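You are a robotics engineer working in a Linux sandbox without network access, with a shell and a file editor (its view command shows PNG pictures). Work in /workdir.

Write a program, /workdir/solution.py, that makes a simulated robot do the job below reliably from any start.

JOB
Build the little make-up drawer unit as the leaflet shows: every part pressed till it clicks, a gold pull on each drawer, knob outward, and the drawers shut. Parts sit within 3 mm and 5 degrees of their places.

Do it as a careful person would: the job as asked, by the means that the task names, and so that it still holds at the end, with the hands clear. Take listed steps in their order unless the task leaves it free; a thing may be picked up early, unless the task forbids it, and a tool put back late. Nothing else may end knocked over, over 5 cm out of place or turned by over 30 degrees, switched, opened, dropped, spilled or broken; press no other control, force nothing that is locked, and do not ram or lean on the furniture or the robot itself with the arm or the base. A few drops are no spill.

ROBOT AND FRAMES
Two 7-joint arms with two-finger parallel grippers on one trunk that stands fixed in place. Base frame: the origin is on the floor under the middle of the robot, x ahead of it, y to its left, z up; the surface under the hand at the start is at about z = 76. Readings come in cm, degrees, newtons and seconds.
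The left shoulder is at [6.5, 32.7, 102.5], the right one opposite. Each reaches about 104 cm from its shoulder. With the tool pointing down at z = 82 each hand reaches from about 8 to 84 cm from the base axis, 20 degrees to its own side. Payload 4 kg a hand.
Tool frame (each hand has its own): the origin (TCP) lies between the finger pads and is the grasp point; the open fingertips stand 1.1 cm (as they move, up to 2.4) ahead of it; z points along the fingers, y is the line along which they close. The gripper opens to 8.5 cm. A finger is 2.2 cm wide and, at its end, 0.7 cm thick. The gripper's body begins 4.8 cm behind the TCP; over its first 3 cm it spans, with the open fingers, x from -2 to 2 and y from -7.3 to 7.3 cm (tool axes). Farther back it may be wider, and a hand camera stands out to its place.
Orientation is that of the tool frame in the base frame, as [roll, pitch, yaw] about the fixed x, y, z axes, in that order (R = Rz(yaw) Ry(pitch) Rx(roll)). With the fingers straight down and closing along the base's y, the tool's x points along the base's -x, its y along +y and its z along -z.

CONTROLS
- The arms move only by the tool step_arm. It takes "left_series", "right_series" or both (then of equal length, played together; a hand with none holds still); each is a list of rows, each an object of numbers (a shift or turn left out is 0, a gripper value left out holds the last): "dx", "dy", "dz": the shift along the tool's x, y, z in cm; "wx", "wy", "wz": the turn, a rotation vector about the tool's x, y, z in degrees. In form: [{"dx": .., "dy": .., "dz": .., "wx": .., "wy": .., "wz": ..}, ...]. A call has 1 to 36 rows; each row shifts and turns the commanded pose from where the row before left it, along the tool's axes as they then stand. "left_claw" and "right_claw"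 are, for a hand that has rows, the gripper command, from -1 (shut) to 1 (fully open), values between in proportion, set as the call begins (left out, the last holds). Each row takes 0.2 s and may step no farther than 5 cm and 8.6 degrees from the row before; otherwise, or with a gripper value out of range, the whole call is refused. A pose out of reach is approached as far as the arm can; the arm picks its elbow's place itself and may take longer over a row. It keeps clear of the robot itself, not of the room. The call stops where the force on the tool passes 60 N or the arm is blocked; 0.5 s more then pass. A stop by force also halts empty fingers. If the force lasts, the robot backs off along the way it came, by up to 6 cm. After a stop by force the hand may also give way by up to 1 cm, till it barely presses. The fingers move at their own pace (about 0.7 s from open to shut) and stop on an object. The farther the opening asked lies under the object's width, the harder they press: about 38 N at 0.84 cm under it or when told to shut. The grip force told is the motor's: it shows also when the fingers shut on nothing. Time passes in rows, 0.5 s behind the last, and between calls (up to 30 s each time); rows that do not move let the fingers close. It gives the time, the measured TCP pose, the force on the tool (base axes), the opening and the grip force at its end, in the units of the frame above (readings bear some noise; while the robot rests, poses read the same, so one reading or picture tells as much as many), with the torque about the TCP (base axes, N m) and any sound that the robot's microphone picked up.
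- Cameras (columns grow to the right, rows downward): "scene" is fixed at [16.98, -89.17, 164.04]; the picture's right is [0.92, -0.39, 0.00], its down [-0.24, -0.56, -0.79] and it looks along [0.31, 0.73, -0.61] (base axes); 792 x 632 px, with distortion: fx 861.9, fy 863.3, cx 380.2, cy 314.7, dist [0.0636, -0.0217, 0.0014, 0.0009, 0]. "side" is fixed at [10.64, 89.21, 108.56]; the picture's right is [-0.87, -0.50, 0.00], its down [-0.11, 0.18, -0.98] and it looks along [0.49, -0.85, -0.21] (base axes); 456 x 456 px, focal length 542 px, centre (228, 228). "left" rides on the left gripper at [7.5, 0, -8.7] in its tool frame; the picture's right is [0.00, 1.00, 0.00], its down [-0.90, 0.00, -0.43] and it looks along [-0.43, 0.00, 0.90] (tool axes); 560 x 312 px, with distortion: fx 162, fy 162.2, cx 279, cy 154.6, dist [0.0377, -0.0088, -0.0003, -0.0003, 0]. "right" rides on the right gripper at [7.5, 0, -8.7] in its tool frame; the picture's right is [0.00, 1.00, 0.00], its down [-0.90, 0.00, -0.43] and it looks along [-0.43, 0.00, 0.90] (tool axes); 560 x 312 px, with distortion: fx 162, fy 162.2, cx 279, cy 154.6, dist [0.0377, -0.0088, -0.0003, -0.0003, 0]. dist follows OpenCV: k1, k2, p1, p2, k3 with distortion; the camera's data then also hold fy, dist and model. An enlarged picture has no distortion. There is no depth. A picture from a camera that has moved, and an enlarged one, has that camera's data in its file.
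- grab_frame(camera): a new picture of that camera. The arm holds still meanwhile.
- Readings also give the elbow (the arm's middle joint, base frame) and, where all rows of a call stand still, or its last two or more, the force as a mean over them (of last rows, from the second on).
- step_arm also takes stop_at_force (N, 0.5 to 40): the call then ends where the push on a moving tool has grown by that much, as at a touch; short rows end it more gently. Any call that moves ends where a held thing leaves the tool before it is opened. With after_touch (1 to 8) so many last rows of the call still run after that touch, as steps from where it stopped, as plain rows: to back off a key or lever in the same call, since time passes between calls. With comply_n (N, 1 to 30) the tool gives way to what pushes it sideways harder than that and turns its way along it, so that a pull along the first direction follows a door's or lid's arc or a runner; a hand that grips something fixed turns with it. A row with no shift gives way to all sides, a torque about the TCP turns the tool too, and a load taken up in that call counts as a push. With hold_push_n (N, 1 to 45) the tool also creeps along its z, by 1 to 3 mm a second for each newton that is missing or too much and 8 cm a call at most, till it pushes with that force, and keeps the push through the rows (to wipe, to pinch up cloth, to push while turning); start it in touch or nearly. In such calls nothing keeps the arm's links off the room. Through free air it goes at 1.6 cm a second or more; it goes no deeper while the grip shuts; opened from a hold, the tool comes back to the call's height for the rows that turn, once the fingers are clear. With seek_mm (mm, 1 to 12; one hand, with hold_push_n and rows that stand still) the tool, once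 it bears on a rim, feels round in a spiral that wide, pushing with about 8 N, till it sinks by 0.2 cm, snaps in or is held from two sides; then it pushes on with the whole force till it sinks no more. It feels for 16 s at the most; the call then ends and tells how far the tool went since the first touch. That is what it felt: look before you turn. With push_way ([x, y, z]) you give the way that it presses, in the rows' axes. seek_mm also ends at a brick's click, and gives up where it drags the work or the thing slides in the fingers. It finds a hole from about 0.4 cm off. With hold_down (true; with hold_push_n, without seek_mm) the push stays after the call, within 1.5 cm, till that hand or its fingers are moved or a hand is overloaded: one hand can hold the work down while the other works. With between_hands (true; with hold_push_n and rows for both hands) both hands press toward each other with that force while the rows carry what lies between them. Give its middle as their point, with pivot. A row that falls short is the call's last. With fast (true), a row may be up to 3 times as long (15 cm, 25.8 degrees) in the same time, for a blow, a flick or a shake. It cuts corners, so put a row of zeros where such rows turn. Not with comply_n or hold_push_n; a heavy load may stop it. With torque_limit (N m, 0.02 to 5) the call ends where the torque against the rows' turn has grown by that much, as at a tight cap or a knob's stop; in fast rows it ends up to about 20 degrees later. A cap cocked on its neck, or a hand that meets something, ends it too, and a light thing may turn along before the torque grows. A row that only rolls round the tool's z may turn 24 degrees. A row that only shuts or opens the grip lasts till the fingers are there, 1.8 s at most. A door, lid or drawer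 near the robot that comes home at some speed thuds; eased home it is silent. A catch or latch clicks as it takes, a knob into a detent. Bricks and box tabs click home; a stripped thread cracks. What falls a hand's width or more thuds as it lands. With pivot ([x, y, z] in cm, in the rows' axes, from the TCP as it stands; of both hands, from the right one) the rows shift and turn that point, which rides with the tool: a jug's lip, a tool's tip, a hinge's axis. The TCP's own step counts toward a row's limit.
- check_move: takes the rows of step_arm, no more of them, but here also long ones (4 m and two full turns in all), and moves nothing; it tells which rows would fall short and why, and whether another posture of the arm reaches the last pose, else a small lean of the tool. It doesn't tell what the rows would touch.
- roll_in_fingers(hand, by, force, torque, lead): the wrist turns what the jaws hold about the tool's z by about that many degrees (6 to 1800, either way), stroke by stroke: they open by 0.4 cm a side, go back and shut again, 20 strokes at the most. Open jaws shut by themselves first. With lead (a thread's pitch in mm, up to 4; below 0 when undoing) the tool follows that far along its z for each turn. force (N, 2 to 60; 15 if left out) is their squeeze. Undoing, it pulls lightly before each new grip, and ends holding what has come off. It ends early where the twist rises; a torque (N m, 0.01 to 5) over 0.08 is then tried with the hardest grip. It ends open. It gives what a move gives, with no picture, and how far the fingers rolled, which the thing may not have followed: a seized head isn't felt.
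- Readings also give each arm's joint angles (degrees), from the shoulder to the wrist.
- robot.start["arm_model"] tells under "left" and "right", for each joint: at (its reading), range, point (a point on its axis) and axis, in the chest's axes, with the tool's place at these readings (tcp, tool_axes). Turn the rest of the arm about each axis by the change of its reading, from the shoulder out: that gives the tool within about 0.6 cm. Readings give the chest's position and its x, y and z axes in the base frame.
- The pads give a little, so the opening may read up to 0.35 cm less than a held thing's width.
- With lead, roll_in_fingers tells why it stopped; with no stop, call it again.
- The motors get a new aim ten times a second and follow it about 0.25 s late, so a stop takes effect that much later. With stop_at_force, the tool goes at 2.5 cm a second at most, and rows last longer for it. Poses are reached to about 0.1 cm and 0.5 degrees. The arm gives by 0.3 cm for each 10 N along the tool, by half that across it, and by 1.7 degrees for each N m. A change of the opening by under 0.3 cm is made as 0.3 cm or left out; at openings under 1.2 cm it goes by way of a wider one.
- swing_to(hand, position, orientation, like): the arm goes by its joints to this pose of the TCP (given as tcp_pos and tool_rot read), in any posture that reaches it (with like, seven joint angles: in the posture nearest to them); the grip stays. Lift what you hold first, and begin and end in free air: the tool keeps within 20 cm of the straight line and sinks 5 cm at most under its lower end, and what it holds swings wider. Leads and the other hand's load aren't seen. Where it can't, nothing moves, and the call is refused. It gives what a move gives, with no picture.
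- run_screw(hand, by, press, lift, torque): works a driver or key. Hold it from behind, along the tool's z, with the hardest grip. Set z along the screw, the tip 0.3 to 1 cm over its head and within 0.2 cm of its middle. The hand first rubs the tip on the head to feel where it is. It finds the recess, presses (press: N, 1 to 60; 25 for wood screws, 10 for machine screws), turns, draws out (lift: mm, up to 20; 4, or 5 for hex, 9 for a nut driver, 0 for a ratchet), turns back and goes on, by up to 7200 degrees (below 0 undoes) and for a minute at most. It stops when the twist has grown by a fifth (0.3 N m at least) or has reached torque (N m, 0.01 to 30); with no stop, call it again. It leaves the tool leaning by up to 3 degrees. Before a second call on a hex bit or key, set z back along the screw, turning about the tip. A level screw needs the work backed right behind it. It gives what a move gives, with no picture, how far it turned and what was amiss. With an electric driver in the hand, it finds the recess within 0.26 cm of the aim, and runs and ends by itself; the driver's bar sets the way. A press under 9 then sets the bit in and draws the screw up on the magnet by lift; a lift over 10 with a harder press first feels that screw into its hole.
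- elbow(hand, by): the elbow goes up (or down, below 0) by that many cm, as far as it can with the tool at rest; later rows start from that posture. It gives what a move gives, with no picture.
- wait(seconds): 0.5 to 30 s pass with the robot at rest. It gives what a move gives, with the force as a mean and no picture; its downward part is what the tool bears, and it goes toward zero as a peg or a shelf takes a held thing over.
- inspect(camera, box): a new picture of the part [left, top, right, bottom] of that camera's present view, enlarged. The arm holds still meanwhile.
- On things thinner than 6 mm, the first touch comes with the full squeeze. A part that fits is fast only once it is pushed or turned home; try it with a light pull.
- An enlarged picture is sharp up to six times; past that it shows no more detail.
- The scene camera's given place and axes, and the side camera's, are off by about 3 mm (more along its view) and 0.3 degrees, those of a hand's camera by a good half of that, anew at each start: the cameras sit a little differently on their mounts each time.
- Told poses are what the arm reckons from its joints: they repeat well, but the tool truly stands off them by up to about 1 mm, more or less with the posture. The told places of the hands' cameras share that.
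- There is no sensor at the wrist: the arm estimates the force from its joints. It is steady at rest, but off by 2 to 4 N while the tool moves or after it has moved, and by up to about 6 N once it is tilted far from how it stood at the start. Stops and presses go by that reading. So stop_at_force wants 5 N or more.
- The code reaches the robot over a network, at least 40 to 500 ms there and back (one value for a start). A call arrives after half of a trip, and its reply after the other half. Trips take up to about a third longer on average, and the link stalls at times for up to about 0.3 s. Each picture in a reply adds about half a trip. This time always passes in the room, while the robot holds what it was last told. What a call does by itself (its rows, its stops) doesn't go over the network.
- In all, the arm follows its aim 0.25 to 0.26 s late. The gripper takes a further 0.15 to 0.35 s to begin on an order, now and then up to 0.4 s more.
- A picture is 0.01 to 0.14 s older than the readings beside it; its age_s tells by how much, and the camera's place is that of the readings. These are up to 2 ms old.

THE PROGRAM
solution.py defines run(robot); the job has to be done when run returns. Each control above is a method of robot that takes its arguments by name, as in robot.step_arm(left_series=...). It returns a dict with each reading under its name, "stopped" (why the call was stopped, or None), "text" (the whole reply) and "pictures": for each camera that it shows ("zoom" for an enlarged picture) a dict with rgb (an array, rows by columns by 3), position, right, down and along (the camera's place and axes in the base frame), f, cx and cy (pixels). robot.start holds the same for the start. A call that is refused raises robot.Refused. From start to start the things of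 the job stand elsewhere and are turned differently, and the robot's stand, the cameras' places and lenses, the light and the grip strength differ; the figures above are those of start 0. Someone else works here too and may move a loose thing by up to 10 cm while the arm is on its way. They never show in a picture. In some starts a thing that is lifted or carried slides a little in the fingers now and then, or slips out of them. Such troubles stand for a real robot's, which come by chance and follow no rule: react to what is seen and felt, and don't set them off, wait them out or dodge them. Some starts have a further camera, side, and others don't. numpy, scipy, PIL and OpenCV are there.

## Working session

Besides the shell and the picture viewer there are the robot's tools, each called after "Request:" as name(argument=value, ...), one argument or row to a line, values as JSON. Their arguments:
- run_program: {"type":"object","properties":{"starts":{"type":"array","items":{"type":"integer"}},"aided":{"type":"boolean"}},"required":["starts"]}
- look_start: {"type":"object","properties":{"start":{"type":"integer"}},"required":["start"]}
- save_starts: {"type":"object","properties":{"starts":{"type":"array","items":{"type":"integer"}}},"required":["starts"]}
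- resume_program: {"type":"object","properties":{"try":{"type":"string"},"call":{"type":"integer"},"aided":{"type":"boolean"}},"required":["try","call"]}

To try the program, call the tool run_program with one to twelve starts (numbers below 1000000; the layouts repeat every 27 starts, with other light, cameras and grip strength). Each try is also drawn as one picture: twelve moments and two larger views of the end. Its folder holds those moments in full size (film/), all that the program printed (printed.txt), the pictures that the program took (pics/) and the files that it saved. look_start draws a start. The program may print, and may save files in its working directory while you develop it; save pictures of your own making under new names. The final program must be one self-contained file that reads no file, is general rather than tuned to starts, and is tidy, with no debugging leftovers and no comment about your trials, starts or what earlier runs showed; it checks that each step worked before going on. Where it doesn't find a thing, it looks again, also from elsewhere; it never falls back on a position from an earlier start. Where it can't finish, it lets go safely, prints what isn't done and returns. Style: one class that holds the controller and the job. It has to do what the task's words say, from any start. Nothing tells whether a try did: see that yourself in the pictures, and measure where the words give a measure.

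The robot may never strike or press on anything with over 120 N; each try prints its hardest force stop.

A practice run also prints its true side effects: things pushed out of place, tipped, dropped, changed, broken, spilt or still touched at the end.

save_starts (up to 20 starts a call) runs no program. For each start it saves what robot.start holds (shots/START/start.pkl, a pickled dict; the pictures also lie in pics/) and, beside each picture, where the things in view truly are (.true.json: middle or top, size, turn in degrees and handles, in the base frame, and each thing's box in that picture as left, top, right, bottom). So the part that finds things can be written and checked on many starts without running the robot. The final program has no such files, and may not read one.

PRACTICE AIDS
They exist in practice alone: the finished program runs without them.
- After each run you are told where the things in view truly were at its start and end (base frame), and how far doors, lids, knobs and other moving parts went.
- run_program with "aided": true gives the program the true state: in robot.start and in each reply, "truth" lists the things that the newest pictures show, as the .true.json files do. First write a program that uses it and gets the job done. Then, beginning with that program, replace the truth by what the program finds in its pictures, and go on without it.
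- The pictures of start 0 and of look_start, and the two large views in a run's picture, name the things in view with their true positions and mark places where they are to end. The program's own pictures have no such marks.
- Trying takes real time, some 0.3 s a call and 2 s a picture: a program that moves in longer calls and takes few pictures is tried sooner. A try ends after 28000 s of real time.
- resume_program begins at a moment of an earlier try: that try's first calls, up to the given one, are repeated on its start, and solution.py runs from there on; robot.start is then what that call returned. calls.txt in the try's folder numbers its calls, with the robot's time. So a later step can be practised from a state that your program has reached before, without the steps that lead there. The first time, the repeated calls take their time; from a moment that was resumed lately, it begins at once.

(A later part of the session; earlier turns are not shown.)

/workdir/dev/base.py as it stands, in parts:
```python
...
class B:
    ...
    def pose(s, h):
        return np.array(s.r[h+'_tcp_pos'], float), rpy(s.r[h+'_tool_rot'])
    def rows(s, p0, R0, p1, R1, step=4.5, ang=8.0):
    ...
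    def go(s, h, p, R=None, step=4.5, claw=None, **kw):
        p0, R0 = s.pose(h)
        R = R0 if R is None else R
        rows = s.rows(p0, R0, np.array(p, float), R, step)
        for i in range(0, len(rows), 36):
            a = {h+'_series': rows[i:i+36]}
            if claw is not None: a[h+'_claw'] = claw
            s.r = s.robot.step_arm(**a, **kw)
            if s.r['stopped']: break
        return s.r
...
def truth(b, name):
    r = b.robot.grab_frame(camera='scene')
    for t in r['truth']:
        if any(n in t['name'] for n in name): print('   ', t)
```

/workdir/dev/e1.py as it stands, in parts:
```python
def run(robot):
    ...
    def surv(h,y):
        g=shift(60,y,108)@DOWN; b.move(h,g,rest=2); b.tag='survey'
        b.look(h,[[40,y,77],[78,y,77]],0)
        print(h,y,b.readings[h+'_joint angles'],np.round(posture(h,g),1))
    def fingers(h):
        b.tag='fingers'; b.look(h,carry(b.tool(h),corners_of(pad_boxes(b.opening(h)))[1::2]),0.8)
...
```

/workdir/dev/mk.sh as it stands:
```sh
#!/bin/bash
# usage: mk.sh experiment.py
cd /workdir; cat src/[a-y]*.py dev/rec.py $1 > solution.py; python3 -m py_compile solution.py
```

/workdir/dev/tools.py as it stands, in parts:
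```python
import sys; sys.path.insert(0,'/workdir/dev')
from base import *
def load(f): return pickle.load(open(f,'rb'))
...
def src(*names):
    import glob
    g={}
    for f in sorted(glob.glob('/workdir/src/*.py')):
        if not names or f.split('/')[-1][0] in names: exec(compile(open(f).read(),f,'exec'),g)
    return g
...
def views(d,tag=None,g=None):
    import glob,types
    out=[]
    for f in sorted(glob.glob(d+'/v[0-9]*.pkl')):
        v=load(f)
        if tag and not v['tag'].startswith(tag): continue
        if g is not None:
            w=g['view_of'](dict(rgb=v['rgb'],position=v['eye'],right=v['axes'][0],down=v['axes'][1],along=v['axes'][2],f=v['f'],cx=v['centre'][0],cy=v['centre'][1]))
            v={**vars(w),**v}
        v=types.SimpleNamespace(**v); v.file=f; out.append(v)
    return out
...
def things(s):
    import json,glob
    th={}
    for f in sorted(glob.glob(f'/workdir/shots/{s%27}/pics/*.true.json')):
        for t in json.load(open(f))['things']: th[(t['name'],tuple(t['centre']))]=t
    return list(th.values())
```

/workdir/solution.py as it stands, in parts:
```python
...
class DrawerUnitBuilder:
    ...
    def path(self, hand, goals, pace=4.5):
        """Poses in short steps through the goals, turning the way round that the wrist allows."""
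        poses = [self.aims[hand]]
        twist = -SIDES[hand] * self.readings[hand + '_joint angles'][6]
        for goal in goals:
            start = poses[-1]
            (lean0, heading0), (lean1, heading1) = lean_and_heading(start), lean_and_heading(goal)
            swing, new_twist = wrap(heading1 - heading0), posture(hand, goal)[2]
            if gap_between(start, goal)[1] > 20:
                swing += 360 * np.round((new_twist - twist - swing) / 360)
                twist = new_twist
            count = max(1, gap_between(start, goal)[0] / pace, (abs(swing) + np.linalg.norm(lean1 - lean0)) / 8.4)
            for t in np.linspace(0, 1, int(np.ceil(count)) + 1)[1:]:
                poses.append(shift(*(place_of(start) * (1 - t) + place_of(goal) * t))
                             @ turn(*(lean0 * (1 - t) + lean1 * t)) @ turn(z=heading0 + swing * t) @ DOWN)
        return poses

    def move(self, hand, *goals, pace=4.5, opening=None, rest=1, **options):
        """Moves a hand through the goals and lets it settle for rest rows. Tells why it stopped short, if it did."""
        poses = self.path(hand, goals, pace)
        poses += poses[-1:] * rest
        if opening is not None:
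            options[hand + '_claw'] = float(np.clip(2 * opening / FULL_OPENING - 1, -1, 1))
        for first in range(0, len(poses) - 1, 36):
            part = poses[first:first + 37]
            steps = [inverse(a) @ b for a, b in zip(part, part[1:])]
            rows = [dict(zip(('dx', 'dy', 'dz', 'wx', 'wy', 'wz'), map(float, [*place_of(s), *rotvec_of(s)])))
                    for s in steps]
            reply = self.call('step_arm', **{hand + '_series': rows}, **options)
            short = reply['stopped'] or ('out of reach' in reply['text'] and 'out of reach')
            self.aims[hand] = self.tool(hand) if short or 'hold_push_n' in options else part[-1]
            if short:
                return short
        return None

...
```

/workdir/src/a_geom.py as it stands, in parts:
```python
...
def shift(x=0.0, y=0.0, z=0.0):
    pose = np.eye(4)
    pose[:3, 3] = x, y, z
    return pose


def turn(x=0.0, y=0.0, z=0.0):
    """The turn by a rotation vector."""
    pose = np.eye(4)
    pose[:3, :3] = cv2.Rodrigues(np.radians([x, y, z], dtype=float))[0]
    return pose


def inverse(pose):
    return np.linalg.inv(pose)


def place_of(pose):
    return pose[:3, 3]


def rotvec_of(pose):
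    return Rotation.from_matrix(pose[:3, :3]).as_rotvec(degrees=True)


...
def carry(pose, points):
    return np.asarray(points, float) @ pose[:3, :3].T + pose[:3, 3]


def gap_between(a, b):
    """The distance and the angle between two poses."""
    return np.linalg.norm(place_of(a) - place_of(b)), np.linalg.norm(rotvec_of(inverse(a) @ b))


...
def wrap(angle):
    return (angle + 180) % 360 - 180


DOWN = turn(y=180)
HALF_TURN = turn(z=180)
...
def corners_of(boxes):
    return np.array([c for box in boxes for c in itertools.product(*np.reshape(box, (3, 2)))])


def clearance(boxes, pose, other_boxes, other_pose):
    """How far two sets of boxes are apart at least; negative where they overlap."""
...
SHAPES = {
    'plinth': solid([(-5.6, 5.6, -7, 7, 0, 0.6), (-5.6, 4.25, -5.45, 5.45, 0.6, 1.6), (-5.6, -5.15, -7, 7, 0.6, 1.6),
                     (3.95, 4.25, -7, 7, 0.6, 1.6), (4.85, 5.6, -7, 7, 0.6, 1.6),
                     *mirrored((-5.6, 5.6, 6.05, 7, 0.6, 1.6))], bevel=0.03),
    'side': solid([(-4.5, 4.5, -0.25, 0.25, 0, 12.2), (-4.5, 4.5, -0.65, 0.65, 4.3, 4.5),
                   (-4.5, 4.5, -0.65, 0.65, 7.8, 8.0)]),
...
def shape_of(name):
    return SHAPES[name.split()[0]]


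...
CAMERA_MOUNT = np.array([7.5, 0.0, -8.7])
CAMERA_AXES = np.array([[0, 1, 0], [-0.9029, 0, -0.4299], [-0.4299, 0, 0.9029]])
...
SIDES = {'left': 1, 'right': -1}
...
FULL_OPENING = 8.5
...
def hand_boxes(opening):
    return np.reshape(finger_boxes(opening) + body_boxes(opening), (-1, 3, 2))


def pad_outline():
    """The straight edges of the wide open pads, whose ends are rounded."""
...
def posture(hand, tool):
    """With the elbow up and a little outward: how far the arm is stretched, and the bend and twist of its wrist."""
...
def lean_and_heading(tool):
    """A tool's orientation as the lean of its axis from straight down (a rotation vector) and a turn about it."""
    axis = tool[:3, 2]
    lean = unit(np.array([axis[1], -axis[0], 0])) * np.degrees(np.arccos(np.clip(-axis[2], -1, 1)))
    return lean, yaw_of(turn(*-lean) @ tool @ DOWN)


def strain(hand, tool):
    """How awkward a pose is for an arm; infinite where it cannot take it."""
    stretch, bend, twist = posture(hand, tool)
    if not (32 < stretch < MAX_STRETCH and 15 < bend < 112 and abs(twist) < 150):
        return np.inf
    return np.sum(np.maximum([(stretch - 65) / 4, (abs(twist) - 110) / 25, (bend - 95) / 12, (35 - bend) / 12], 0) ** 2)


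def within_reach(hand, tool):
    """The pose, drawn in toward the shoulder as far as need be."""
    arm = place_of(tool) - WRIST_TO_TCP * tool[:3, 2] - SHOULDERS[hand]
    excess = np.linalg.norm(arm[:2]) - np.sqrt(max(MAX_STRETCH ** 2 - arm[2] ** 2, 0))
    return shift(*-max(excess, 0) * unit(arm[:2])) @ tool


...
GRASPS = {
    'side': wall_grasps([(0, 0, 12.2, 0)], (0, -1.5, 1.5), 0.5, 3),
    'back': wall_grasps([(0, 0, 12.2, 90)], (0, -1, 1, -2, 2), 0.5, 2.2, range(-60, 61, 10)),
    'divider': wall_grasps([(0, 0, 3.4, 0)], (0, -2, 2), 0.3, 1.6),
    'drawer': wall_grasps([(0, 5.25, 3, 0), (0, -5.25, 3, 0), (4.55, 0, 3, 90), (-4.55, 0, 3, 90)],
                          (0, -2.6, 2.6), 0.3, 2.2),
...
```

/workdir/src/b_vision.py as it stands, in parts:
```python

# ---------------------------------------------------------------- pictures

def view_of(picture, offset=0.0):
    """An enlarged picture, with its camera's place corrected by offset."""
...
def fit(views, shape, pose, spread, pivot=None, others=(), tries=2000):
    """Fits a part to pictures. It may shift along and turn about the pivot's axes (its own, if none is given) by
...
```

```bash
cd /workdir && cat > src/d_ctrl.py <<'EOF'


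# ---------------------------------------------------------------- the job

SEATS = {'left side': shift(-0.6, 5.75, 0.6), 'right side': shift(-0.6, -5.75, 0.6), 'back': shift(4.55, 0, 0.6),
         'pull': shift(-5.175, 0, 2.2), 'tray': shift(0, 0, 11.9), 'divider': shift(0, 0, 1.3)}
DRAWER_SEATS = [shift(-0.4, 0, z) for z in (1.6, 5.1, 8.6)]
SYMMETRIES = {'side': [np.eye(4), HALF_TURN], 'back': [np.eye(4), HALF_TURN], 'divider': [np.eye(4), HALF_TURN],
              'pull': [np.eye(4), turn(x=180)], 'drawer': [np.eye(4)], 'tray': [np.eye(4)], 'plinth': [np.eye(4)]}
PARKS = {hand: shift(38, 44 * side, 110) @ HALF_TURN @ DOWN for hand, side in SIDES.items()}
PARK_JOINTS = [-5, 15, -25, 95, 5, 70, -30]


class DrawerUnitBuilder:
    def __init__(self, robot):
        self.robot = robot
        self.readings = dict(robot.start)
        self.lenses = {hand: robot.start['pictures'][hand] for hand in SIDES}
        self.aims = {hand: self.tool(hand) for hand in SIDES}
        self.mounts = {hand: np.zeros(3) for hand in SIDES}
        self.poses = {}
        self.bases = {}
        self.hand = self.load = self.grip = self.grasp = None
        self.heard = ''

    # ------------------------------------------------------------ what is where

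    def family(self, name):
        """A part and all that is fitted to it."""
        return [name] + [m for child, base in self.bases.items() if base == name for m in self.family(child)]

    def put(self, name, pose):
        change = pose @ inverse(self.poses[name])
        for member in self.family(name):
            self.poses[member] = change @ self.poses[member]

    def bodies(self, name=None, pose=None, without=()):
        """Boxes and poses of a part's family as it would be at pose, or else of all things."""
        if name is None:
            return [(shape_of(n).boxes, p) for n, p in self.poses.items() if n not in without]
        change = pose @ inverse(self.poses[name])
        return [(shape_of(n).boxes, change @ self.poses[n]) for n in self.family(name)]

    def room(self, movers, without=()):
        return min(clearance(*mover, *thing) for mover in movers for thing in self.bodies(without=without))

    # ------------------------------------------------------------ moving

    def call(self, control, **arguments):
        reply = getattr(self.robot, control)(**arguments)
        self.readings.update(reply)
        self.heard += ' '.join(line for line in reply['text'].splitlines() if line.startswith('heard'))
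        if self.load:
            self.put(self.load, self.tool() @ self.grip)
        return reply

    def tool(self, hand=None):
        hand = hand or self.hand
        pose = shift(*self.readings[hand + '_tcp_pos'])
        pose[:3, :3] = Rotation.from_euler('xyz', self.readings[hand + '_tool_rot'], degrees=True).as_matrix()
        return pose

    def opening(self):
        return self.readings[self.hand + '_width']

    def path(self, goals, pace=4.0):
        """Poses in short steps through the goals, turning the way round that the wrist allows."""
        poses = [self.aims[self.hand]]
        twist = -SIDES[self.hand] * self.readings[self.hand + '_joint angles'][6]
        for goal in goals:
            start = poses[-1]
            (lean0, heading0), (lean1, heading1) = lean_and_heading(start), lean_and_heading(goal)
            swing, new_twist = wrap(heading1 - heading0), posture(self.hand, goal)[2]
            distance, angle = gap_between(start, goal)
            if angle > 20 or distance > 20:
                swing += 360 * np.round((new_twist - twist - swing) / 360)
                twist = new_twist
            count = max(1, distance / pace, (abs(swing) + np.linalg.norm(lean1 - lean0)) / 8.4)
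            for t in np.linspace(0, 1, int(np.ceil(count)) + 1)[1:]:
                poses.append(within_reach(self.hand, shift(*(place_of(start) * (1 - t) + place_of(goal) * t))
                                          @ turn(*(lean0 * (1 - t) + lean1 * t)) @ turn(z=heading0 + swing * t) @ DOWN))
        return poses

    def move(self, *goals, pace=4.0, opening=None, rest=1, **options):
        """Moves the hand through the goals and lets it settle for rest rows. Tells why it stopped short, if it did."""
        hand = self.hand
        poses = self.path(goals, pace)
        poses += poses[-1:] * rest
        if opening is not None:
            options[hand + '_claw'] = float(np.clip(2 * opening / FULL_OPENING - 1, -1, 1))
        for first in range(0, len(poses) - 1, 36):
            part = poses[first:first + 37]
            steps = [inverse(a) @ b for a, b in zip(part, part[1:])]
            rows = [dict(zip(('dx', 'dy', 'dz', 'wx', 'wy', 'wz'), map(float, [*place_of(s), *rotvec_of(s)])))
                    for s in steps]
            reply = self.call('step_arm', **{hand + '_series': rows}, **options)
            short = reply['stopped'] or ('out of reach' in reply['text'] and 'out of reach')
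            self.aims[hand] = self.tool() if short or 'hold_push_n' in options else part[-1]
            if short:
                return short
        return None

    def travel(self, goal, opening=None):
        """Goes up, across and down to a pose, no higher than it takes to clear everything."""
        start = self.aims[self.hand]
        boxes = hand_boxes(max(self.opening(), opening or 0))
        carried = self.family(self.load) if self.load else ()

        def is_clear(tool):
            movers = [(boxes, tool)] + (self.bodies(self.load, tool @ self.grip) if self.load else [])
            return self.room(movers, carried) > 1.5

        for height in np.arange(min(start[2, 3], goal[2, 3]), 125, 2.0):
            ends = [shift(z=max(0, height - end[2, 3])) @ end for end in (start, goal)]
            rise = len(self.path(ends[:1], 2.0))
            if all(map(is_clear, self.path(ends, 2.0)[rise - 1:])):
                break
        short = self.move(*ends, goal, opening=opening, rest=2)
        if short:
            raise RuntimeError(f'the {self.hand} hand was stopped on its way: {short}')

    def park(self):
        hand = self.hand
        self.travel(PARKS[hand])
        self.unwind()

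    def unwind(self):
        """Swings the arm to its parking pose, in the posture that leaves its joints the most play."""
        angles = Rotation.from_matrix(PARKS[self.hand][:3, :3]).as_euler('xyz', degrees=True)
        self.call('swing_to', hand=self.hand, position=place_of(PARKS[self.hand]).tolist(),
                  orientation=angles.tolist(), like=PARK_JOINTS)
        self.aims[self.hand] = PARKS[self.hand]

    def use(self, hand):
        if self.hand not in (None, hand):
            self.park()
        self.hand = hand

    # ------------------------------------------------------------ looking

    def look(self, points, margin=1.0):
        """An enlarged picture from the hand's camera that shows the points with a margin round them."""
        hand, tool, lens = self.hand, self.tool(), self.lenses[self.hand]
        local = (carry(inverse(tool), points) - CAMERA_MOUNT) @ CAMERA_AXES.T
        depth = np.maximum(local[:, 2:], 1.0)
        flat = np.vstack([(local[:, :2] - margin) / depth, (local[:, :2] + margin) / depth]).clip(-2, 2)
        size = np.array(lens['rgb'].shape[1::-1], float)
        pixels = np.clip(lens['f'] * flat + (lens['cx'], lens['cy']), 0, size)
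        half = size / 2 * np.clip(np.max(np.ptp(pixels, axis=0) / size), 1 / 6, 1)
        middle = np.clip((pixels.min(0) + pixels.max(0)) / 2, half, size - half)
        reply = self.call('inspect', camera=hand, box=[float(v) for v in (*(middle - half), *(middle + half))])
        picture = reply['pictures']['zoom']
        view = view_of(picture, tool[:3, :3] @ self.mounts[hand])
        mount = np.eye(4)
        mount[:3, :3] = view.axes.T @ CAMERA_AXES
        view.tool = shift(*picture['position']) @ mount @ shift(*-CAMERA_MOUNT)
        view.blockers = [(hand_boxes(self.opening())[:7] + (-0.1, 0.1), view.tool)]
        return view

    def calibrate(self):
        """Finds how the camera sits on its mount, from where it sees the open fingers."""
        outline = pad_outline()
        view = self.look(carry(self.tool(), outline.points), 0.6)
        view.blockers = []
        pose, share = fit([view], outline, view.tool, (0.2, 0.2, 0.2, 0, 0, 0))
        if share > 0.85:
            self.mounts[self.hand] -= place_of(inverse(view.tool) @ pose)
        return share > 0.85

    def measure(self, name, views, spread, pivot=None):
        """Fits a part to the views, starting from where it is thought to be."""
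        others = self.bodies(without=[name, 'table', 'board', 'leaflet'])
        return fit(views, shape_of(name), self.poses[name], spread, pivot, others)

    def look_at(self, name, margin=1.0):
        return self.look(carry(self.poses[name], shape_of(name).corners), margin)

    # ------------------------------------------------------------ grasping

    def hand_room(self, tool, width, play, extra=(), without=()):
        """The room round the hand as it comes in to a grasp with that much play on either side."""
        movers = [(hand_boxes(width + 2 * play), tool @ shift(z=-back)) for back in (0, 2, 4)]
        movers.append((hand_boxes(width + 0.6), tool))
        return min([self.room(movers, without)] + [clearance(*mover, *body) for mover in movers for body in extra])

    def choose_grasp(self, name, targets, grasps=None, hands=SIDES):
        """The best way to take a part from where it is to one of the targets, or None."""
        kind, pose = name.split()[0], self.poses[name]
        options = []
        for grasp, hand in itertools.product(grasps or GRASPS[kind], hands):
            tool = pose @ grasp.pose
            cost = grasp.cost + strain(hand, tool) + (1 + tool[2, 2]) * 2 if tool[2, 2] < -0.45 else np.inf
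            for target in targets if cost < np.inf else ():
                end = target @ grasp.pose
                total = cost + strain(hand, end) + (1 + end[2, 2]) * 2 + 0.5 * (hand != self.hand)
                if end[2, 2] < -0.45 and total < np.inf:
                    options.append(Record(cost=total, hand=hand, grasp=grasp, target=target))
        best = None
        for option in sorted(options, key=lambda o: o.cost):
            if best and option.cost > best.cost:
                break
            grasp = option.grasp
            rooms = [self.hand_room(pose @ grasp.pose, grasp.width, play) for play in (0.9, 0.55)]
            option.play = 0.9 if rooms[0] > 0.19 else 0.55
            if max(rooms) < 0.05:
                continue
            end_room = self.hand_room(option.target @ grasp.pose, grasp.width, 0.55, self.bodies(name, option.target),
                                      self.family(name))
            option.cost += 20 * max(0, 0.2 - max(rooms)) + 20 * max(0, 0.2 - end_room) + (0.9 - option.play) * 2
            if end_room > 0.05 and (not best or option.cost < best.cost):
                best = option
        return best

    def pick(self, name, plan):
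        grasp = plan.grasp
        self.use(plan.hand)
        self.travel(self.poses[name] @ grasp.pose @ shift(z=-4.5), grasp.width + 2 * plan.play)
        pose, share = self.measure(name, [self.look_at(name)], (0.25, 0.25, 0.1, 0.7, 0.7, 2))
        self.note('pick', name, pose, share)
        self.put(name, pose)
        tool = pose @ grasp.pose
        self.move(tool @ shift(z=-3), tool, pace=1.5, rest=2)
        self.move(opening=0, rest=5)
        self.grasp = grasp
        self.grip = inverse(grasp.pose)
        self.load = name

    def let_go(self):
        width = self.grasp.width
        self.load = None
        self.move(opening=width + 1.1, rest=4)
        self.move(self.aims[self.hand] @ shift(z=-4.5), pace=1.5)

    def note(self, *a):
        pass
EOF
cat > dev/rec.py <<'EOF'


import pickle as _pk, time as _tm
np.set_printoptions(precision=2,suppress=True,linewidth=200)
def P6(p): return np.array([*place_of(p),*rotvec_of(p)])
class Dev(DrawerUnitBuilder):
    tag=''
    def __init__(s, robot):
        s.log=open('log.txt','w',buffering=1); s.nv=0; s.nc=0
        super().__init__(robot); s.truth=list(robot.start.get('truth') or [])
    def say(s,*a): print(*[P6(x) if isinstance(x,np.ndarray) and x.shape==(4,4) else round(x,2) if isinstance(x,float) else x for x in a],file=s.log)
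    note=say
    def call(s,control,**k):
        r=super().call(control,**k); s.nc+=1; h=s.hand
        if control!='inspect' and h:
            extra=[l for l in r['text'].split('\n') if l and not l.startswith(('time','left_','right_','chest','left joints','right joints','stopped'))]
            o={a:b for a,b in k.items() if 'series' not in a and control=='step_arm'}
            s.say(f"  #{s.nc} {h[0]} t={r['time']} n={len(k.get(h+'_series',[]))} {o or ''} p={r[h+'_tcp_pos']} r={r[h+'_tool_rot']} F={r[h+'_ft_force']} w={r[h+'_width']} q={np.round(r[h+'_joint angles']).astype(int).tolist()}", (r['stopped'] or '')[:120], extra or '')
        return r
    def look(s, points, margin=1.0, **k):
        v=super().look(points, margin, **k)
        d={a:b for a,b in vars(v).items() if a!='tones'}; d.update(tag=s.tag,hand=s.hand,told=s.tool(),opening=s.opening(),truth=s.readings.get('truth'),poses=dict(s.poses),load=s.load,grip=s.grip,bases=dict(s.bases))
        _pk.dump(d,open('v%03d.pkl'%s.nv,'wb')); s.say(f'  #{s.nc} view {s.nv} {s.tag}'); s.nv+=1; return v
def T(t):
    return shift(*t['centre'])@turn(z=t['yaw']+90)
def aided_survey(b):
    seen=[]
    for h,sg in SIDES.items():
        b.hand=h; b.unwind()
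    for h,sg in SIDES.items():
        b.use(h)
        for y in (36,12):
            b.move(shift(55,sg*y,108)@HALF_TURN@DOWN,opening=8.5,rest=2); b.tag='survey'
            b.look([[40,sg*y,77],[80,sg*y,77]],0); seen+=b.readings['truth']
            if y==12: b.say('cal',b.calibrate(),b.mounts[h])
        b.move(PARKS[h]); b.hand=None
    key={'pink drawer':'drawer','gold drawer pull':'pull','cream top tray':'tray','cream plinth':'plinth','ribbed side panel':'side','plain back panel':'back','divider':'divider','drawer kit board':'board'}
    cnt={}
    for t in seen+b.truth:
        k=key.get(t['name'])
        if not k: continue
        p=T(t)@shift(z=-SHAPES[k].bounds[2].mean())
        if any(n.split()[0]==k and np.linalg.norm(place_of(p)-place_of(q))<1 for n,q in b.poses.items()): continue
        cnt[k]=cnt.get(k,0)+1
        n=k+' %d'%cnt[k] if k in('drawer','pull','side') else k
        b.poses[n]=p
    for n in list(b.poses):
        if n.split()[0] in('side','back','divider'): b.poses['rack '+n]=b.poses[n]@turn(z=90*(n=='back'))
    pl=b.poses['plinth']; b.poses['board']=pl@shift(-6.1,0,0); b.poses['table']=pl@shift(0,0,-.9)
    b.poses['leaflet']=pl@shift(7.05,0,-.9)@turn(y=28)
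    for n,p in b.poses.items(): b.say(n,p)
EOF
cat > dev/e2.py <<'EOF'

def insert(b,name,base,seat,target,depth,via=None,noise=0.0):
    b.tag='hover '+name
    seat=inverse(b.poses[base])@target
    hover=shift(z=depth+0.8)@target@inverse(b.grip)
    b.move(shift(z=3.2)@b.aims[b.hand],pace=1.0)
    if via: b.move(*via,hover,rest=2)
    else: b.travel(hover)
    vs=[b.look(np.vstack([carry(b.poses[n],shape_of(n).corners) for n in (name,base)]),0.5)]
    if name.startswith('pull'): vs.append(b.look(carry(target,shape_of(name).corners).tolist()+carry(b.poses[name],shape_of(name).corners).tolist(),0.5))
    if name!='tray':
        p,sh=b.measure(base,vs,(.2,.2,.1,.4,.4,1)); b.say('base',inverse(b.poses[base])@p,sh); 
        if sh>.4: b.put(base,p)
    piv=b.tool()@shift(z=1.4)
    p,sh=b.measure(name,vs,(.12,.04,.12,.5,1.5,.3),piv); b.say('held',inverse(piv)@p@inverse(b.poses[name])@piv,sh)
    if sh>.4: b.grip=inverse(b.tool())@p
    goal=b.poses[base]@seat@inverse(b.grip)
    a=np.random.default_rng().uniform(0,6.3); off=noise*np.array([np.cos(a),np.sin(a)]); goal=shift(*off)@goal; b.say('noise',off)
    b.move(shift(z=depth+.8)@goal,shift(z=depth+.3)@goal,pace=.4,rest=2)
    b.say('err',inverse(b.poses[base]@seat)@b.poses[name])
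    b.heard=''
    b.move(shift(z=-.3)@goal,pace=.3,stop_at_force=7,rest=0)
    e=inverse(b.poses[base]@seat)@b.poses[name]; b.say('touch',e,b.heard)
    way=(b.tool()[:3,:3].T@[0,0,-1]).tolist()
    high=b.poses[name][2,3]-target[2,3]
    if high>depth-.25: b.move(rest=10,hold_push_n=20,seek_mm=3,push_way=way); how='seek'
    else: b.move(rest=10,hold_push_n=20,push_way=way); how='push'
    e=inverse(b.poses[base]@seat)@b.poses[name]; b.say('RESULT',name,how,'noise',off,'high',high,e,b.heard)
    b.tag='seated '+name; b.look(np.vstack([carry(b.poses[n],shape_of(n).corners) for n in (name,base)]),0.5)
    b.put(name,b.poses[base]@seat); b.bases[name]=base
def job(b,name,base,seat,depth,grasps=None,noise=0):
    t0=_tm.process_time()
    plan=b.choose_grasp(name,[b.poses[base]@seat@s for s in SYMMETRIES[name.split()[0]]],grasps)
    b.say('PLAN',name,plan.hand,plan.cost,plan.play,plan.grasp.pose,_tm.process_time()-t0)
    b.tag='pick '+name; b.pick(name,plan)
    via=None
    if name=='back':
        end=shift(0.8,0,1.8)@plan.target@inverse(b.grip); via=[shift(y=b.aims[b.hand][1,3]-end[1,3],z=1.4)@end,end]
    insert(b,name,base,seat,plan.target,depth,via,noise)
def run(robot):
    b=Dev(robot); aided_survey(b)
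    s=sorted(['side 1','side 2'],key=lambda n:-b.poses[n][1,3])
    job(b,s[0],'plinth',SEATS['left side'],1.0); b.let_go()
    job(b,s[1],'plinth',SEATS['right side'],1.0); b.let_go()
    job(b,'back','plinth',SEATS['back'],1.0); b.let_go()
    b.travel(shift(-14,0,14)@b.poses['plinth']@HALF_TURN@turn(y=50)@DOWN); b.tag='unit'; b.look(carry(b.poses['plinth'],corners_of([(-6,6,-7,7,0,13)])))
    ds=[n for n in b.poses if n.startswith('drawer')]; ps=[n for n in b.poses if n.startswith('pull')]
    for i,(d,p) in enumerate(zip(ds,ps)):
        g=[x for x in GRASPS['pull'] if x.width==(2.4 if i==1 else 2.15)]
        try: job(b,p,d,SEATS['pull'],1.6,g,noise=[0,0.1,0.15][i]); b.let_go()
        except Exception as e: b.say('EXC',repr(e))
    b.park()
EOF
dev/mk.sh dev/e2.py
```

```text
(no output)
```

Request:
run_program(
  starts=[0,2,19,21,22,9],
  aided=true,
)

```text
start 0: the program crashed; ended at 16 s after 2 calls; force stops 0; side effects: none; picture: runs/009_start0/film.png
truly, at the start (base frame, cm): pink drawer middle [55.1, 25.5, 78.4], turned -90.0 degrees; pink drawer middle [67.9, 25.5, 78.4], turned -90.0 degrees; pink drawer middle [64.8, 41.0, 78.4], turned 30.0 degrees; ribbed side panel middle [67.7, -22.4, 83.0], turned -90.0 degrees; ribbed side panel middle [67.7, -27.9, 83.0], turned -90.0 degrees; plain back panel middle [69.3, -11.5, 83.0], turned -90.0 degrees; cream top tray middle [56.1, -11.5, 79.5], turned -90.0 degrees; divider middle [55.3, -25.5, 78.6], turned -90.0 degrees; gold drawer pull middle [50.3, 40.0, 77.7], turned 37.0 degrees; gold drawer pull middle [58.6, 14.6, 77.7], turned -105.0 degrees; gold drawer pull middle [54.5, 39.0, 77.7], turned 76.0 degrees; drawer kit board middle [61.5, 8.0, 77.2], turned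 -90.0 degrees; cream plinth middle [67.6, 8.0, 77.7], turned -90.0 degrees
truly, at the end (base frame, cm): pink drawer middle [55.1, 25.5, 78.4], turned -90.0 degrees; pink drawer middle [67.9, 25.5, 78.4], turned -90.0 degrees; pink drawer middle [64.8, 41.0, 78.4], turned 30.0 degrees; ribbed side panel middle [67.7, -22.4, 83.0], turned -90.0 degrees; ribbed side panel middle [67.7, -27.9, 83.0], turned -90.0 degrees; plain back panel middle [69.3, -11.5, 83.0], turned -90.0 degrees; cream top tray middle [56.1, -11.5, 79.5], turned -90.0 degrees; divider middle [55.3, -25.5, 78.6], turned -90.0 degrees; gold drawer pull middle [50.3, 40.0, 77.7], turned 37.0 degrees; gold drawer pull middle [58.6, 14.6, 77.7], turned -105.0 degrees; gold drawer pull middle [54.5, 39.0, 77.7], turned 76.0 degrees
Traceback (most recent call last):
  File "solution.py", line 747, in run
    b=Dev(robot); aided_survey(b)
                  ~~~~~~~~~~~~^^^
  File "solution.py", line 686, in aided_survey
    b.use(h)
    ~~~~~^^^
  File "solution.py", line 556, in use
    self.park()
    ~~~~~~~~~^^
  File "solution.py", line 544, in park
    self.travel(PARKS[hand])
    ~~~~~~~~~~~^^^^^^^^^^^^^
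  File "solution.py", line 536, in travel
    if all(map(is_clear, self.path(ends, 2.0)[rise - 1:])):
       ~~~^^^^^^^^^^^^^^^^^^^^^^^^^^^^^^^^^^^^^^^^^^^^^^^^
  File "solution.py", line 531, in is_clear
    return self.room(movers, carried) > 1.5
           ~~~~~~~~~^^^^^^^^^^^^^^^^^
  File "solution.py", line 465, in room
    return min(clearance(*mover, *thing) for mover in movers for thing in self.bodies(without=without))
ValueError: min() iterable argument is empty

start 2: the program crashed; ended at 14 s after 2 calls; force stops 0; side effects: none; picture: runs/009_start2/film.png
truly, at the start (base frame, cm): pink drawer middle [60.1, 10.5, 78.4], turned -90.0 degrees; pink drawer middle [72.9, 10.5, 78.4], turned -90.0 degrees; pink drawer middle [69.4, 28.0, 78.4], turned -118.0 degrees; ribbed side panel middle [72.7, -37.4, 83.0], turned -90.0 degrees; ribbed side panel middle [72.7, -42.9, 83.0], turned -90.0 degrees; plain back panel middle [74.3, -26.5, 83.0], turned -90.0 degrees; cream top tray middle [61.1, -26.5, 79.5], turned -90.0 degrees; divider middle [60.3, -40.5, 78.6], turned -90.0 degrees; gold drawer pull middle [55.2, 31.1, 77.7], turned 12.0 degrees; gold drawer pull middle [63.8, -2.2, 77.7], turned 68.0 degrees; gold drawer pull middle [57.3, -1.7, 77.7], turned 136.0 degrees; drawer kit board middle [66.5, -7.0, 77.2], turned -90.0 degrees; cream plinth middle [72.6, -7.0, 77.7], turned -90.0 degrees; drawer kit leaflet middle [89.3, -7.0, 89.3], turned -90.0 degrees
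truly, at the end (base frame, cm): pink drawer middle [60.1, 10.5, 78.4], turned -90.0 degrees; pink drawer middle [72.9, 10.5, 78.4], turned -90.0 degrees; pink drawer middle [69.4, 28.0, 78.4], turned -118.0 degrees; ribbed side panel middle [72.7, -37.4, 83.0], turned -90.0 degrees; ribbed side panel middle [72.7, -42.9, 83.0], turned -90.0 degrees; plain back panel middle [74.3, -26.5, 83.0], turned -90.0 degrees; cream top tray middle [61.1, -26.5, 79.5], turned -90.0 degrees; divider middle [60.3, -40.5, 78.6], turned -90.0 degrees; gold drawer pull middle [55.2, 31.1, 77.7], turned 12.0 degrees; gold drawer pull middle [63.8, -2.2, 77.7], turned 68.0 degrees; gold drawer pull middle [57.3, -1.7, 77.7], turned 136.0 degrees
Traceback (most recent call last):
  File "solution.py", line 747, in run
    b=Dev(robot); aided_survey(b)
                  ~~~~~~~~~~~~^^^
  File "solution.py", line 686, in aided_survey
    b.use(h)
    ~~~~~^^^
  File "solution.py", line 556, in use
    self.park()
    ~~~~~~~~~^^
  File "solution.py", line 544, in park
    self.travel(PARKS[hand])
    ~~~~~~~~~~~^^^^^^^^^^^^^
  File "solution.py", line 536, in travel
    if all(map(is_clear, self.path(ends, 2.0)[rise - 1:])):
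       ~~~^^^^^^^^^^^^^^^^^^^^^^^^^^^^^^^^^^^^^^^^^^^^^^^^
  File "solution.py", line 531, in is_clear
    return self.room(movers, carried) > 1.5
           ~~~~~~~~~^^^^^^^^^^^^^^^^^
  File "solution.py", line 465, in room
    return min(clearance(*mover, *thing) for mover in movers for thing in self.bodies(without=without))
ValueError: min() iterable argument is empty

start 19: the program crashed; ended at 15 s after 2 calls; force stops 0; side effects: none; picture: runs/009_start19/film.png
truly, at the start (base frame, cm): pink drawer middle [55.1, 10.5, 78.4], turned -90.0 degrees; pink drawer middle [67.9, 10.5, 78.4], turned -90.0 degrees; pink drawer middle [66.3, 30.5, 78.4], turned -156.0 degrees; ribbed side panel middle [67.7, -37.4, 83.0], turned -90.0 degrees; ribbed side panel middle [67.7, -42.9, 83.0], turned -90.0 degrees; plain back panel middle [69.3, -26.5, 83.0], turned -90.0 degrees; cream top tray middle [56.1, -26.5, 79.5], turned -90.0 degrees; divider middle [55.3, -40.5, 78.6], turned -90.0 degrees; gold drawer pull middle [51.4, 18.7, 77.7], turned -92.0 degrees; gold drawer pull middle [57.0, -3.5, 77.7], turned -161.0 degrees; gold drawer pull middle [52.8, -11.9, 77.7], turned 4.0 degrees; drawer kit board middle [61.5, -7.0, 77.2], turned -90.0 degrees; cream plinth middle [67.6, -7.0, 77.7], turned -90.0 degrees; drawer kit leaflet middle [84.3, -7.0, 89.3], turned -90.0 degrees
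truly, at the end (base frame, cm): pink drawer middle [55.1, 10.5, 78.4], turned -90.0 degrees; pink drawer middle [67.9, 10.5, 78.4], turned -90.0 degrees; pink drawer middle [66.3, 30.5, 78.4], turned -156.0 degrees; ribbed side panel middle [67.7, -37.4, 83.0], turned -90.0 degrees; ribbed side panel middle [67.7, -42.9, 83.0], turned -90.0 degrees; plain back panel middle [69.3, -26.5, 83.0], turned -90.0 degrees; cream top tray middle [56.1, -26.5, 79.5], turned -90.0 degrees; divider middle [55.3, -40.5, 78.6], turned -90.0 degrees; gold drawer pull middle [51.4, 18.7, 77.7], turned -92.0 degrees; gold drawer pull middle [57.0, -3.5, 77.7], turned -161.0 degrees; gold drawer pull middle [52.8, -11.9, 77.7], turned 4.0 degrees
Traceback (most recent call last):
  File "solution.py", line 747, in run
    b=Dev(robot); aided_survey(b)
                  ~~~~~~~~~~~~^^^
  File "solution.py", line 686, in aided_survey
    b.use(h)
    ~~~~~^^^
  File "solution.py", line 556, in use
    self.park()
    ~~~~~~~~~^^
  File "solution.py", line 544, in park
    self.travel(PARKS[hand])
    ~~~~~~~~~~~^^^^^^^^^^^^^
  File "solution.py", line 536, in travel
    if all(map(is_clear, self.path(ends, 2.0)[rise - 1:])):
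       ~~~^^^^^^^^^^^^^^^^^^^^^^^^^^^^^^^^^^^^^^^^^^^^^^^^
  File "solution.py", line 531, in is_clear
    return self.room(movers, carried) > 1.5
           ~~~~~~~~~^^^^^^^^^^^^^^^^^
  File "solution.py", line 465, in room
    return min(clearance(*mover, *thing) for mover in movers for thing in self.bodies(without=without))
ValueError: min() iterable argument is empty

start 21: the program crashed; ended at 15 s after 2 calls; force stops 0; side effects: none; picture: runs/009_start21/film.png
truly, at the start (base frame, cm): pink drawer middle [57.1, 21.9, 78.4], turned -83.0 degrees; pink drawer middle [72.9, 20.5, 78.4], turned -90.0 degrees; pink drawer middle [70.5, 35.7, 78.4], turned 86.0 degrees; ribbed side panel middle [72.7, -27.4, 83.0], turned -90.0 degrees; ribbed side panel middle [72.7, -32.9, 83.0], turned -90.0 degrees; plain back panel middle [74.3, -16.5, 83.0], turned -90.0 degrees; cream top tray middle [61.1, -16.5, 79.5], turned -90.0 degrees; divider middle [60.3, -30.5, 78.6], turned -90.0 degrees; gold drawer pull middle [56.7, 39.2, 77.7], turned -157.0 degrees; gold drawer pull middle [62.0, 40.7, 77.7], turned -85.0 degrees; gold drawer pull middle [57.6, 5.6, 77.7], turned 56.0 degrees; drawer kit board middle [66.5, 3.0, 77.2], turned -90.0 degrees; cream plinth middle [72.6, 3.0, 77.7], turned -90.0 degrees
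truly, at the end (base frame, cm): pink drawer middle [57.1, 21.9, 78.4], turned -83.0 degrees; pink drawer middle [72.9, 20.5, 78.4], turned -90.0 degrees; pink drawer middle [70.5, 35.7, 78.4], turned 86.0 degrees; ribbed side panel middle [72.7, -27.4, 83.0], turned -90.0 degrees; ribbed side panel middle [72.7, -32.9, 83.0], turned -90.0 degrees; plain back panel middle [74.3, -16.5, 83.0], turned -90.0 degrees; cream top tray middle [61.1, -16.5, 79.5], turned -90.0 degrees; divider middle [60.3, -30.5, 78.6], turned -90.0 degrees; gold drawer pull middle [56.7, 39.2, 77.7], turned -157.0 degrees; gold drawer pull middle [62.0, 40.7, 77.7], turned -85.0 degrees; gold drawer pull middle [57.6, 5.6, 77.7], turned 56.0 degrees
Traceback (most recent call last):
  File "solution.py", line 747, in run
    b=Dev(robot); aided_survey(b)
                  ~~~~~~~~~~~~^^^
  File "solution.py", line 686, in aided_survey
    b.use(h)
    ~~~~~^^^
  File "solution.py", line 556, in use
    self.park()
    ~~~~~~~~~^^
  File "solution.py", line 544, in park
    self.travel(PARKS[hand])
    ~~~~~~~~~~~^^^^^^^^^^^^^
  File "solution.py", line 536, in travel
    if all(map(is_clear, self.path(ends, 2.0)[rise - 1:])):
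       ~~~^^^^^^^^^^^^^^^^^^^^^^^^^^^^^^^^^^^^^^^^^^^^^^^^
  File "solution.py", line 531, in is_clear
    return self.room(movers, carried) > 1.5
           ~~~~~~~~~^^^^^^^^^^^^^^^^^
  File "solution.py", line 465, in room
    return min(clearance(*mover, *thing) for mover in movers for thing in self.bodies(without=without))
ValueError: min() iterable argument is empty

start 22: the program crashed; ended at 14 s after 2 calls; force stops 0; side effects: none; picture: runs/009_start22/film.png
truly, at the start (base frame, cm): pink drawer middle [60.1, 10.5, 78.4], turned -90.0 degrees; pink drawer middle [72.9, 10.5, 78.4], turned -90.0 degrees; pink drawer middle [71.9, 26.9, 78.4], turned 157.0 degrees; ribbed side panel middle [72.7, -37.4, 83.0], turned -90.0 degrees; ribbed side panel middle [72.7, -42.9, 83.0], turned -90.0 degrees; plain back panel middle [74.3, -26.5, 83.0], turned -90.0 degrees; cream top tray middle [62.2, -25.4, 79.5], turned 67.0 degrees; divider middle [60.3, -40.5, 78.6], turned -90.0 degrees; gold drawer pull middle [61.4, 1.0, 77.7], turned 30.0 degrees; gold drawer pull middle [61.9, 26.5, 77.7], turned 0.0 degrees; gold drawer pull middle [61.7, -7.7, 77.7], turned -44.0 degrees; drawer kit board middle [66.5, -7.0, 77.2], turned -90.0 degrees; cream plinth middle [72.6, -7.0, 77.7], turned -90.0 degrees
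truly, at the end (base frame, cm): pink drawer middle [60.1, 10.5, 78.4], turned -90.0 degrees; pink drawer middle [72.9, 10.5, 78.4], turned -90.0 degrees; pink drawer middle [71.9, 26.9, 78.4], turned 157.0 degrees; ribbed side panel middle [72.7, -37.4, 83.0], turned -90.0 degrees; ribbed side panel middle [72.7, -42.9, 83.0], turned -90.0 degrees; plain back panel middle [74.3, -26.5, 83.0], turned -90.0 degrees; cream top tray middle [62.2, -25.4, 79.5], turned 67.0 degrees; divider middle [60.3, -40.5, 78.6], turned -90.0 degrees; gold drawer pull middle [61.4, 1.0, 77.7], turned 30.0 degrees; gold drawer pull middle [61.9, 26.5, 77.7], turned 0.0 degrees; gold drawer pull middle [61.7, -7.7, 77.7], turned -44.0 degrees
Traceback (most recent call last):
  File "solution.py", line 747, in run
    b=Dev(robot); aided_survey(b)
                  ~~~~~~~~~~~~^^^
  File "solution.py", line 686, in aided_survey
    b.use(h)
    ~~~~~^^^
  File "solution.py", line 556, in use
    self.park()
    ~~~~~~~~~^^
  File "solution.py", line 544, in park
    self.travel(PARKS[hand])
    ~~~~~~~~~~~^^^^^^^^^^^^^
  File "solution.py", line 536, in travel
    if all(map(is_clear, self.path(ends, 2.0)[rise - 1:])):
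       ~~~^^^^^^^^^^^^^^^^^^^^^^^^^^^^^^^^^^^^^^^^^^^^^^^^
  File "solution.py", line 531, in is_clear
    return self.room(movers, carried) > 1.5
           ~~~~~~~~~^^^^^^^^^^^^^^^^^
  File "solution.py", line 465, in room
    return min(clearance(*mover, *thing) for mover in movers for thing in self.bodies(without=without))
ValueError: min() iterable argument is empty

start 9: the program crashed; ended at 16 s after 2 calls; force stops 0; side effects: none; picture: runs/009_start9/film.png
truly, at the start (base frame, cm): pink drawer middle [56.8, 17.6, 78.4], turned -96.0 degrees; pink drawer middle [72.9, 10.5, 78.4], turned -90.0 degrees; pink drawer middle [75.0, 26.6, 78.4], turned -123.0 degrees; ribbed side panel middle [72.7, -37.4, 83.0], turned -90.0 degrees; ribbed side panel middle [72.7, -42.9, 83.0], turned -90.0 degrees; plain back panel middle [74.3, -26.5, 83.0], turned -90.0 degrees; cream top tray middle [59.7, -27.8, 79.5], turned 18.0 degrees; divider middle [60.3, -40.5, 78.6], turned -90.0 degrees; gold drawer pull middle [59.6, 32.1, 77.7], turned 88.0 degrees; gold drawer pull middle [54.2, 27.0, 77.7], turned 153.0 degrees; gold drawer pull middle [55.4, -0.2, 77.7], turned -32.0 degrees; drawer kit board middle [66.5, -7.0, 77.2], turned -90.0 degrees
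truly, at the end (base frame, cm): pink drawer middle [56.8, 17.6, 78.4], turned -96.0 degrees; pink drawer middle [72.9, 10.5, 78.4], turned -90.0 degrees; pink drawer middle [75.0, 26.6, 78.4], turned -123.0 degrees; ribbed side panel middle [72.7, -37.4, 83.0], turned -90.0 degrees; ribbed side panel middle [72.7, -42.9, 83.0], turned -90.0 degrees; plain back panel middle [74.3, -26.5, 83.0], turned -90.0 degrees; cream top tray middle [59.7, -27.8, 79.5], turned 18.0 degrees; divider middle [60.3, -40.5, 78.6], turned -90.0 degrees; gold drawer pull middle [59.6, 32.1, 77.7], turned 88.0 degrees; gold drawer pull middle [54.2, 27.0, 77.7], turned 153.0 degrees; gold drawer pull middle [55.4, -0.2, 77.7], turned -32.0 degrees
Traceback (most recent call last):
  File "solution.py", line 747, in run
    b=Dev(robot); aided_survey(b)
                  ~~~~~~~~~~~~^^^
  File "solution.py", line 686, in aided_survey
    b.use(h)
    ~~~~~^^^
  File "solution.py", line 556, in use
    self.park()
    ~~~~~~~~~^^
  File "solution.py", line 544, in park
    self.travel(PARKS[hand])
    ~~~~~~~~~~~^^^^^^^^^^^^^
  File "solution.py", line 536, in travel
    if all(map(is_clear, self.path(ends, 2.0)[rise - 1:])):
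       ~~~^^^^^^^^^^^^^^^^^^^^^^^^^^^^^^^^^^^^^^^^^^^^^^^^
  File "solution.py", line 531, in is_clear
    return self.room(movers, carried) > 1.5
           ~~~~~~~~~^^^^^^^^^^^^^^^^^
  File "solution.py", line 465, in room
    return min(clearance(*mover, *thing) for mover in movers for thing in self.bodies(without=without))
ValueError: min() iterable argument is empty
```

```bash
cd /workdir && sed -i 's/return min(clearance(\*mover, \*thing) for mover in movers for thing in self.bodies(without=without))/things = self.bodies(without=without)\n        return min((clearance(*mover, *thing) for mover in movers for thing in things), default=np.inf)/' src/d_ctrl.py
cat > dev/mock.py <<'EOF'
"""kinematic mock with blank pictures: python3 mock.py START"""
import sys,os,pickle,runpy,time,numpy as np
sys.path.insert(0,'/workdir/dev')
from tools import things,src
from scipy.spatial.transform import Rotation as Ro
g=src('a'); globals().update({k:v for k,v in g.items() if not k.startswith('__')})
class Robot:
    class Refused(Exception): pass
    def __init__(s,n):
        s.start=pickle.load(open(f'/workdir/shots/{n}/start.pkl','rb')); s.truth=things(n)
        if not any('plinth' in t['name'] for t in s.truth):
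            b=[t for t in s.truth if 'back panel' in t['name']][0]['centre']
            s.truth.append(dict(name='cream plinth',centre=[b[0]-1.7,b[1]+19.5,77.7],yaw=-90,tilt=0))
        s.start['truth']=s.truth; s.t=0; s.P={}; s.w={}; s.tw={}
        for h in SIDES:
            s.P[h]=shift(*s.start[h+'_tcp_pos']); s.P[h][:3,:3]=Ro.from_euler('xyz',s.start[h+'_tool_rot'],degrees=True).as_matrix(); s.w[h]=8.5; s.tw[h]=posture(h,s.P[h])[2]
    def reply(s,**k):
        r=dict(time=round(s.t,1),text='',stopped=None,pictures={},truth=s.truth)
        for h in SIDES:
            r.update({h+'_tcp_pos':s.P[h][:3,3].round(2).tolist(),h+'_tool_rot':Ro.from_matrix(s.P[h][:3,:3]).as_euler('xyz',degrees=True).round(1).tolist(),h+'_width':s.w[h],h+'_ft_force':[0,0,0],h+'_joint angles':[-5,15,-25,95,5,70,-SIDES[h]*s.tw[h]]})
        r.update(k); return r
    def step_arm(s,**k):
        for h in SIDES:
            rows=k.get(h+'_series')
            if not rows: continue
            assert len(rows)<=36
            if h+'_claw' in k: s.w[h]=max(0.4,(k[h+'_claw']+1)*4.25)
            for r in rows:
                d=[r[a] for a in('dx','dy','dz')]; w=[r[a] for a in('wx','wy','wz')]
                assert np.linalg.norm(d)<=5 and np.linalg.norm(w)<=8.6,(d,w)
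                s.P[h]=s.P[h]@shift(*d)@turn(*w); s.t+=.2
                st,bend,tw=posture(h,s.P[h]); s.tw[h]+=wrap(tw-s.tw[h])
                if st>73.3 or abs(s.tw[h])>165 or bend>118: print('posture!',h,s.t,np.round([st,bend,s.tw[h]]))
        s.t+=.5; return s.reply()
    def swing_to(s,hand,position,orientation,like):
        s.P[hand]=shift(*position); s.P[hand][:3,:3]=Ro.from_euler('xyz',orientation,degrees=True).as_matrix(); s.tw[hand]=posture(hand,s.P[hand])[2]; return s.reply()
    def inspect(s,camera,box):
        P=s.P[camera]; A=CAMERA_AXES@P[:3,:3].T; k=560/(box[2]-box[0])
        return s.reply(pictures={'zoom':dict(rgb=np.zeros((312,560,3),np.uint8),position=carry(P,CAMERA_MOUNT),right=A[0],down=A[1],along=A[2],f=162*k,cx=(279-box[0])*k,cy=(154.6-box[1])*k)})
os.makedirs('/tmp/mock',exist_ok=True); os.chdir('/tmp/mock')
for n in sys.argv[1:]:
    r=Robot(int(n)); t=time.time(); runpy.run_path('/workdir/solution.py')['run'](r); print('start',n,'done',r.t,round(time.time()-t,1))
    os.system("grep -h -A12 -E 'Traceback' log.txt; grep -E '^(PLAN|EXC)' log.txt")
EOF
cat >> dev/rec.py <<'EOF'
def run(robot):
    import traceback
    b=Dev(robot)
    try: main(b)
    except Exception: b.say(traceback.format_exc()); print('EXC')
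EOF
sed -i 's/^def run(robot):/def main(b):/; s/    b=Dev(robot); aided_survey(b)/    aided_survey(b)/' dev/e2.py
sed -i 's/b.hand=h; b.unwind()/b.hand=h; b.unwind(); b.hand=None/' dev/rec.py
dev/mk.sh dev/e2.py; python3 dev/mock.py 0 21 9 22
```

```text
PLAN side 1 right 1.85 0.9 [  -0.69   -0.     12.4  -173.87    0.    -46.59] 0.05
PLAN side 2 right 0.31 0.9 [  -0.36   -0.     12.54 -178.46    0.    -23.49] 0.05
PLAN back left 3.39 0.9 [   0.      1.89   12.54  104.09 -104.09   37.89] 0.09
PLAN pull 1 left 0.0 0.9 [  -0.     -0.      1.83 -127.28  127.28    0.  ] 0.04
PLAN pull 2 left 1.99 0.9 [  -1.48   -0.      2.34 -178.46    0.    -23.49] 0.32
PLAN pull 3 left 0.0 0.9 [  -0.     -0.      1.83 -127.28  127.28    0.  ] 0.06
PLAN side 1 right 1.91 0.9 [  -0.69   -0.     12.4  -173.87    0.    -46.59] 0.05
PLAN side 2 right 0.49 0.9 [  -1.86   -0.     12.54 -178.46    0.    -23.49] 0.05
PLAN back right 7.47 0.9 [ -0.    -2.06  12.38 -97.52 -97.52 -45.48] 0.07
PLAN pull 1 left 1.24 0.9 [  0.     0.55   2.06 119.27 119.27 -15.7 ] 0.07
PLAN pull 2 left 0.5 0.9 [  -0.85   -0.      1.82 -180.      0.      0.  ] 0.07
PLAN pull 3 left 1.78 0.9 [  -0.     -0.      1.83 -127.28  127.28    0.  ] 0.14
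PLAN side 1 right 1.12 0.9 [  -1.86   -0.     12.54 -178.46    0.    -23.49] 0.05
PLAN side 2 right 0.28 0.9 [  -0.36   -0.     12.54 -178.46    0.    -23.49] 0.05
PLAN back right 7.15 0.9 [  -0.     -0.89   12.54 -104.09 -104.09  -37.89] 0.07
PLAN pull 1 left 0.5 0.9 [  -0.     -0.      1.83 -127.28  127.28    0.  ] 0.04
PLAN pull 2 left 0.52 0.9 [  -0.85   -0.      1.82 -180.      0.      0.  ] 0.07
PLAN pull 3 left 0.01 0.9 [  -0.     -0.      1.83 -127.28  127.28    0.  ] 0.06
PLAN side 1 right 1.12 0.9 [  -1.86   -0.     12.54 -178.46    0.    -23.49] 0.05
PLAN side 2 right 0.28 0.9 [  -0.36   -0.     12.54 -178.46    0.    -23.49] 0.04
PLAN back right 7.15 0.9 [  -0.     -0.89   12.54 -104.09 -104.09  -37.89] 0.07
PLAN pull 1 left 0.5 0.9 [  -0.     -0.      1.83 -127.28  127.28    0.  ] 0.05
PLAN pull 2 left 2.25 0.55 [  -0.85   -0.      1.82 -180.      0.      0.  ] 0.4
EXC AttributeError("'NoneType' object has no attribute 'hand'")
start 0 done 145.90000000000026 2.1
start 21 done 146.30000000000018 2.1
start 9 done 147.70000000000013 2.0
start 22 done 130.90000000000086 1.8
```

```bash
cd /workdir && sed -i 's/end=shift(0.8,0,1.8)@/end=shift(0.8,0,3.0)@/; s/,z=1.4)@end/,z=0.3)@end/' dev/e2.py && dev/mk.sh dev/e2.py
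```

```text
(no output)
```

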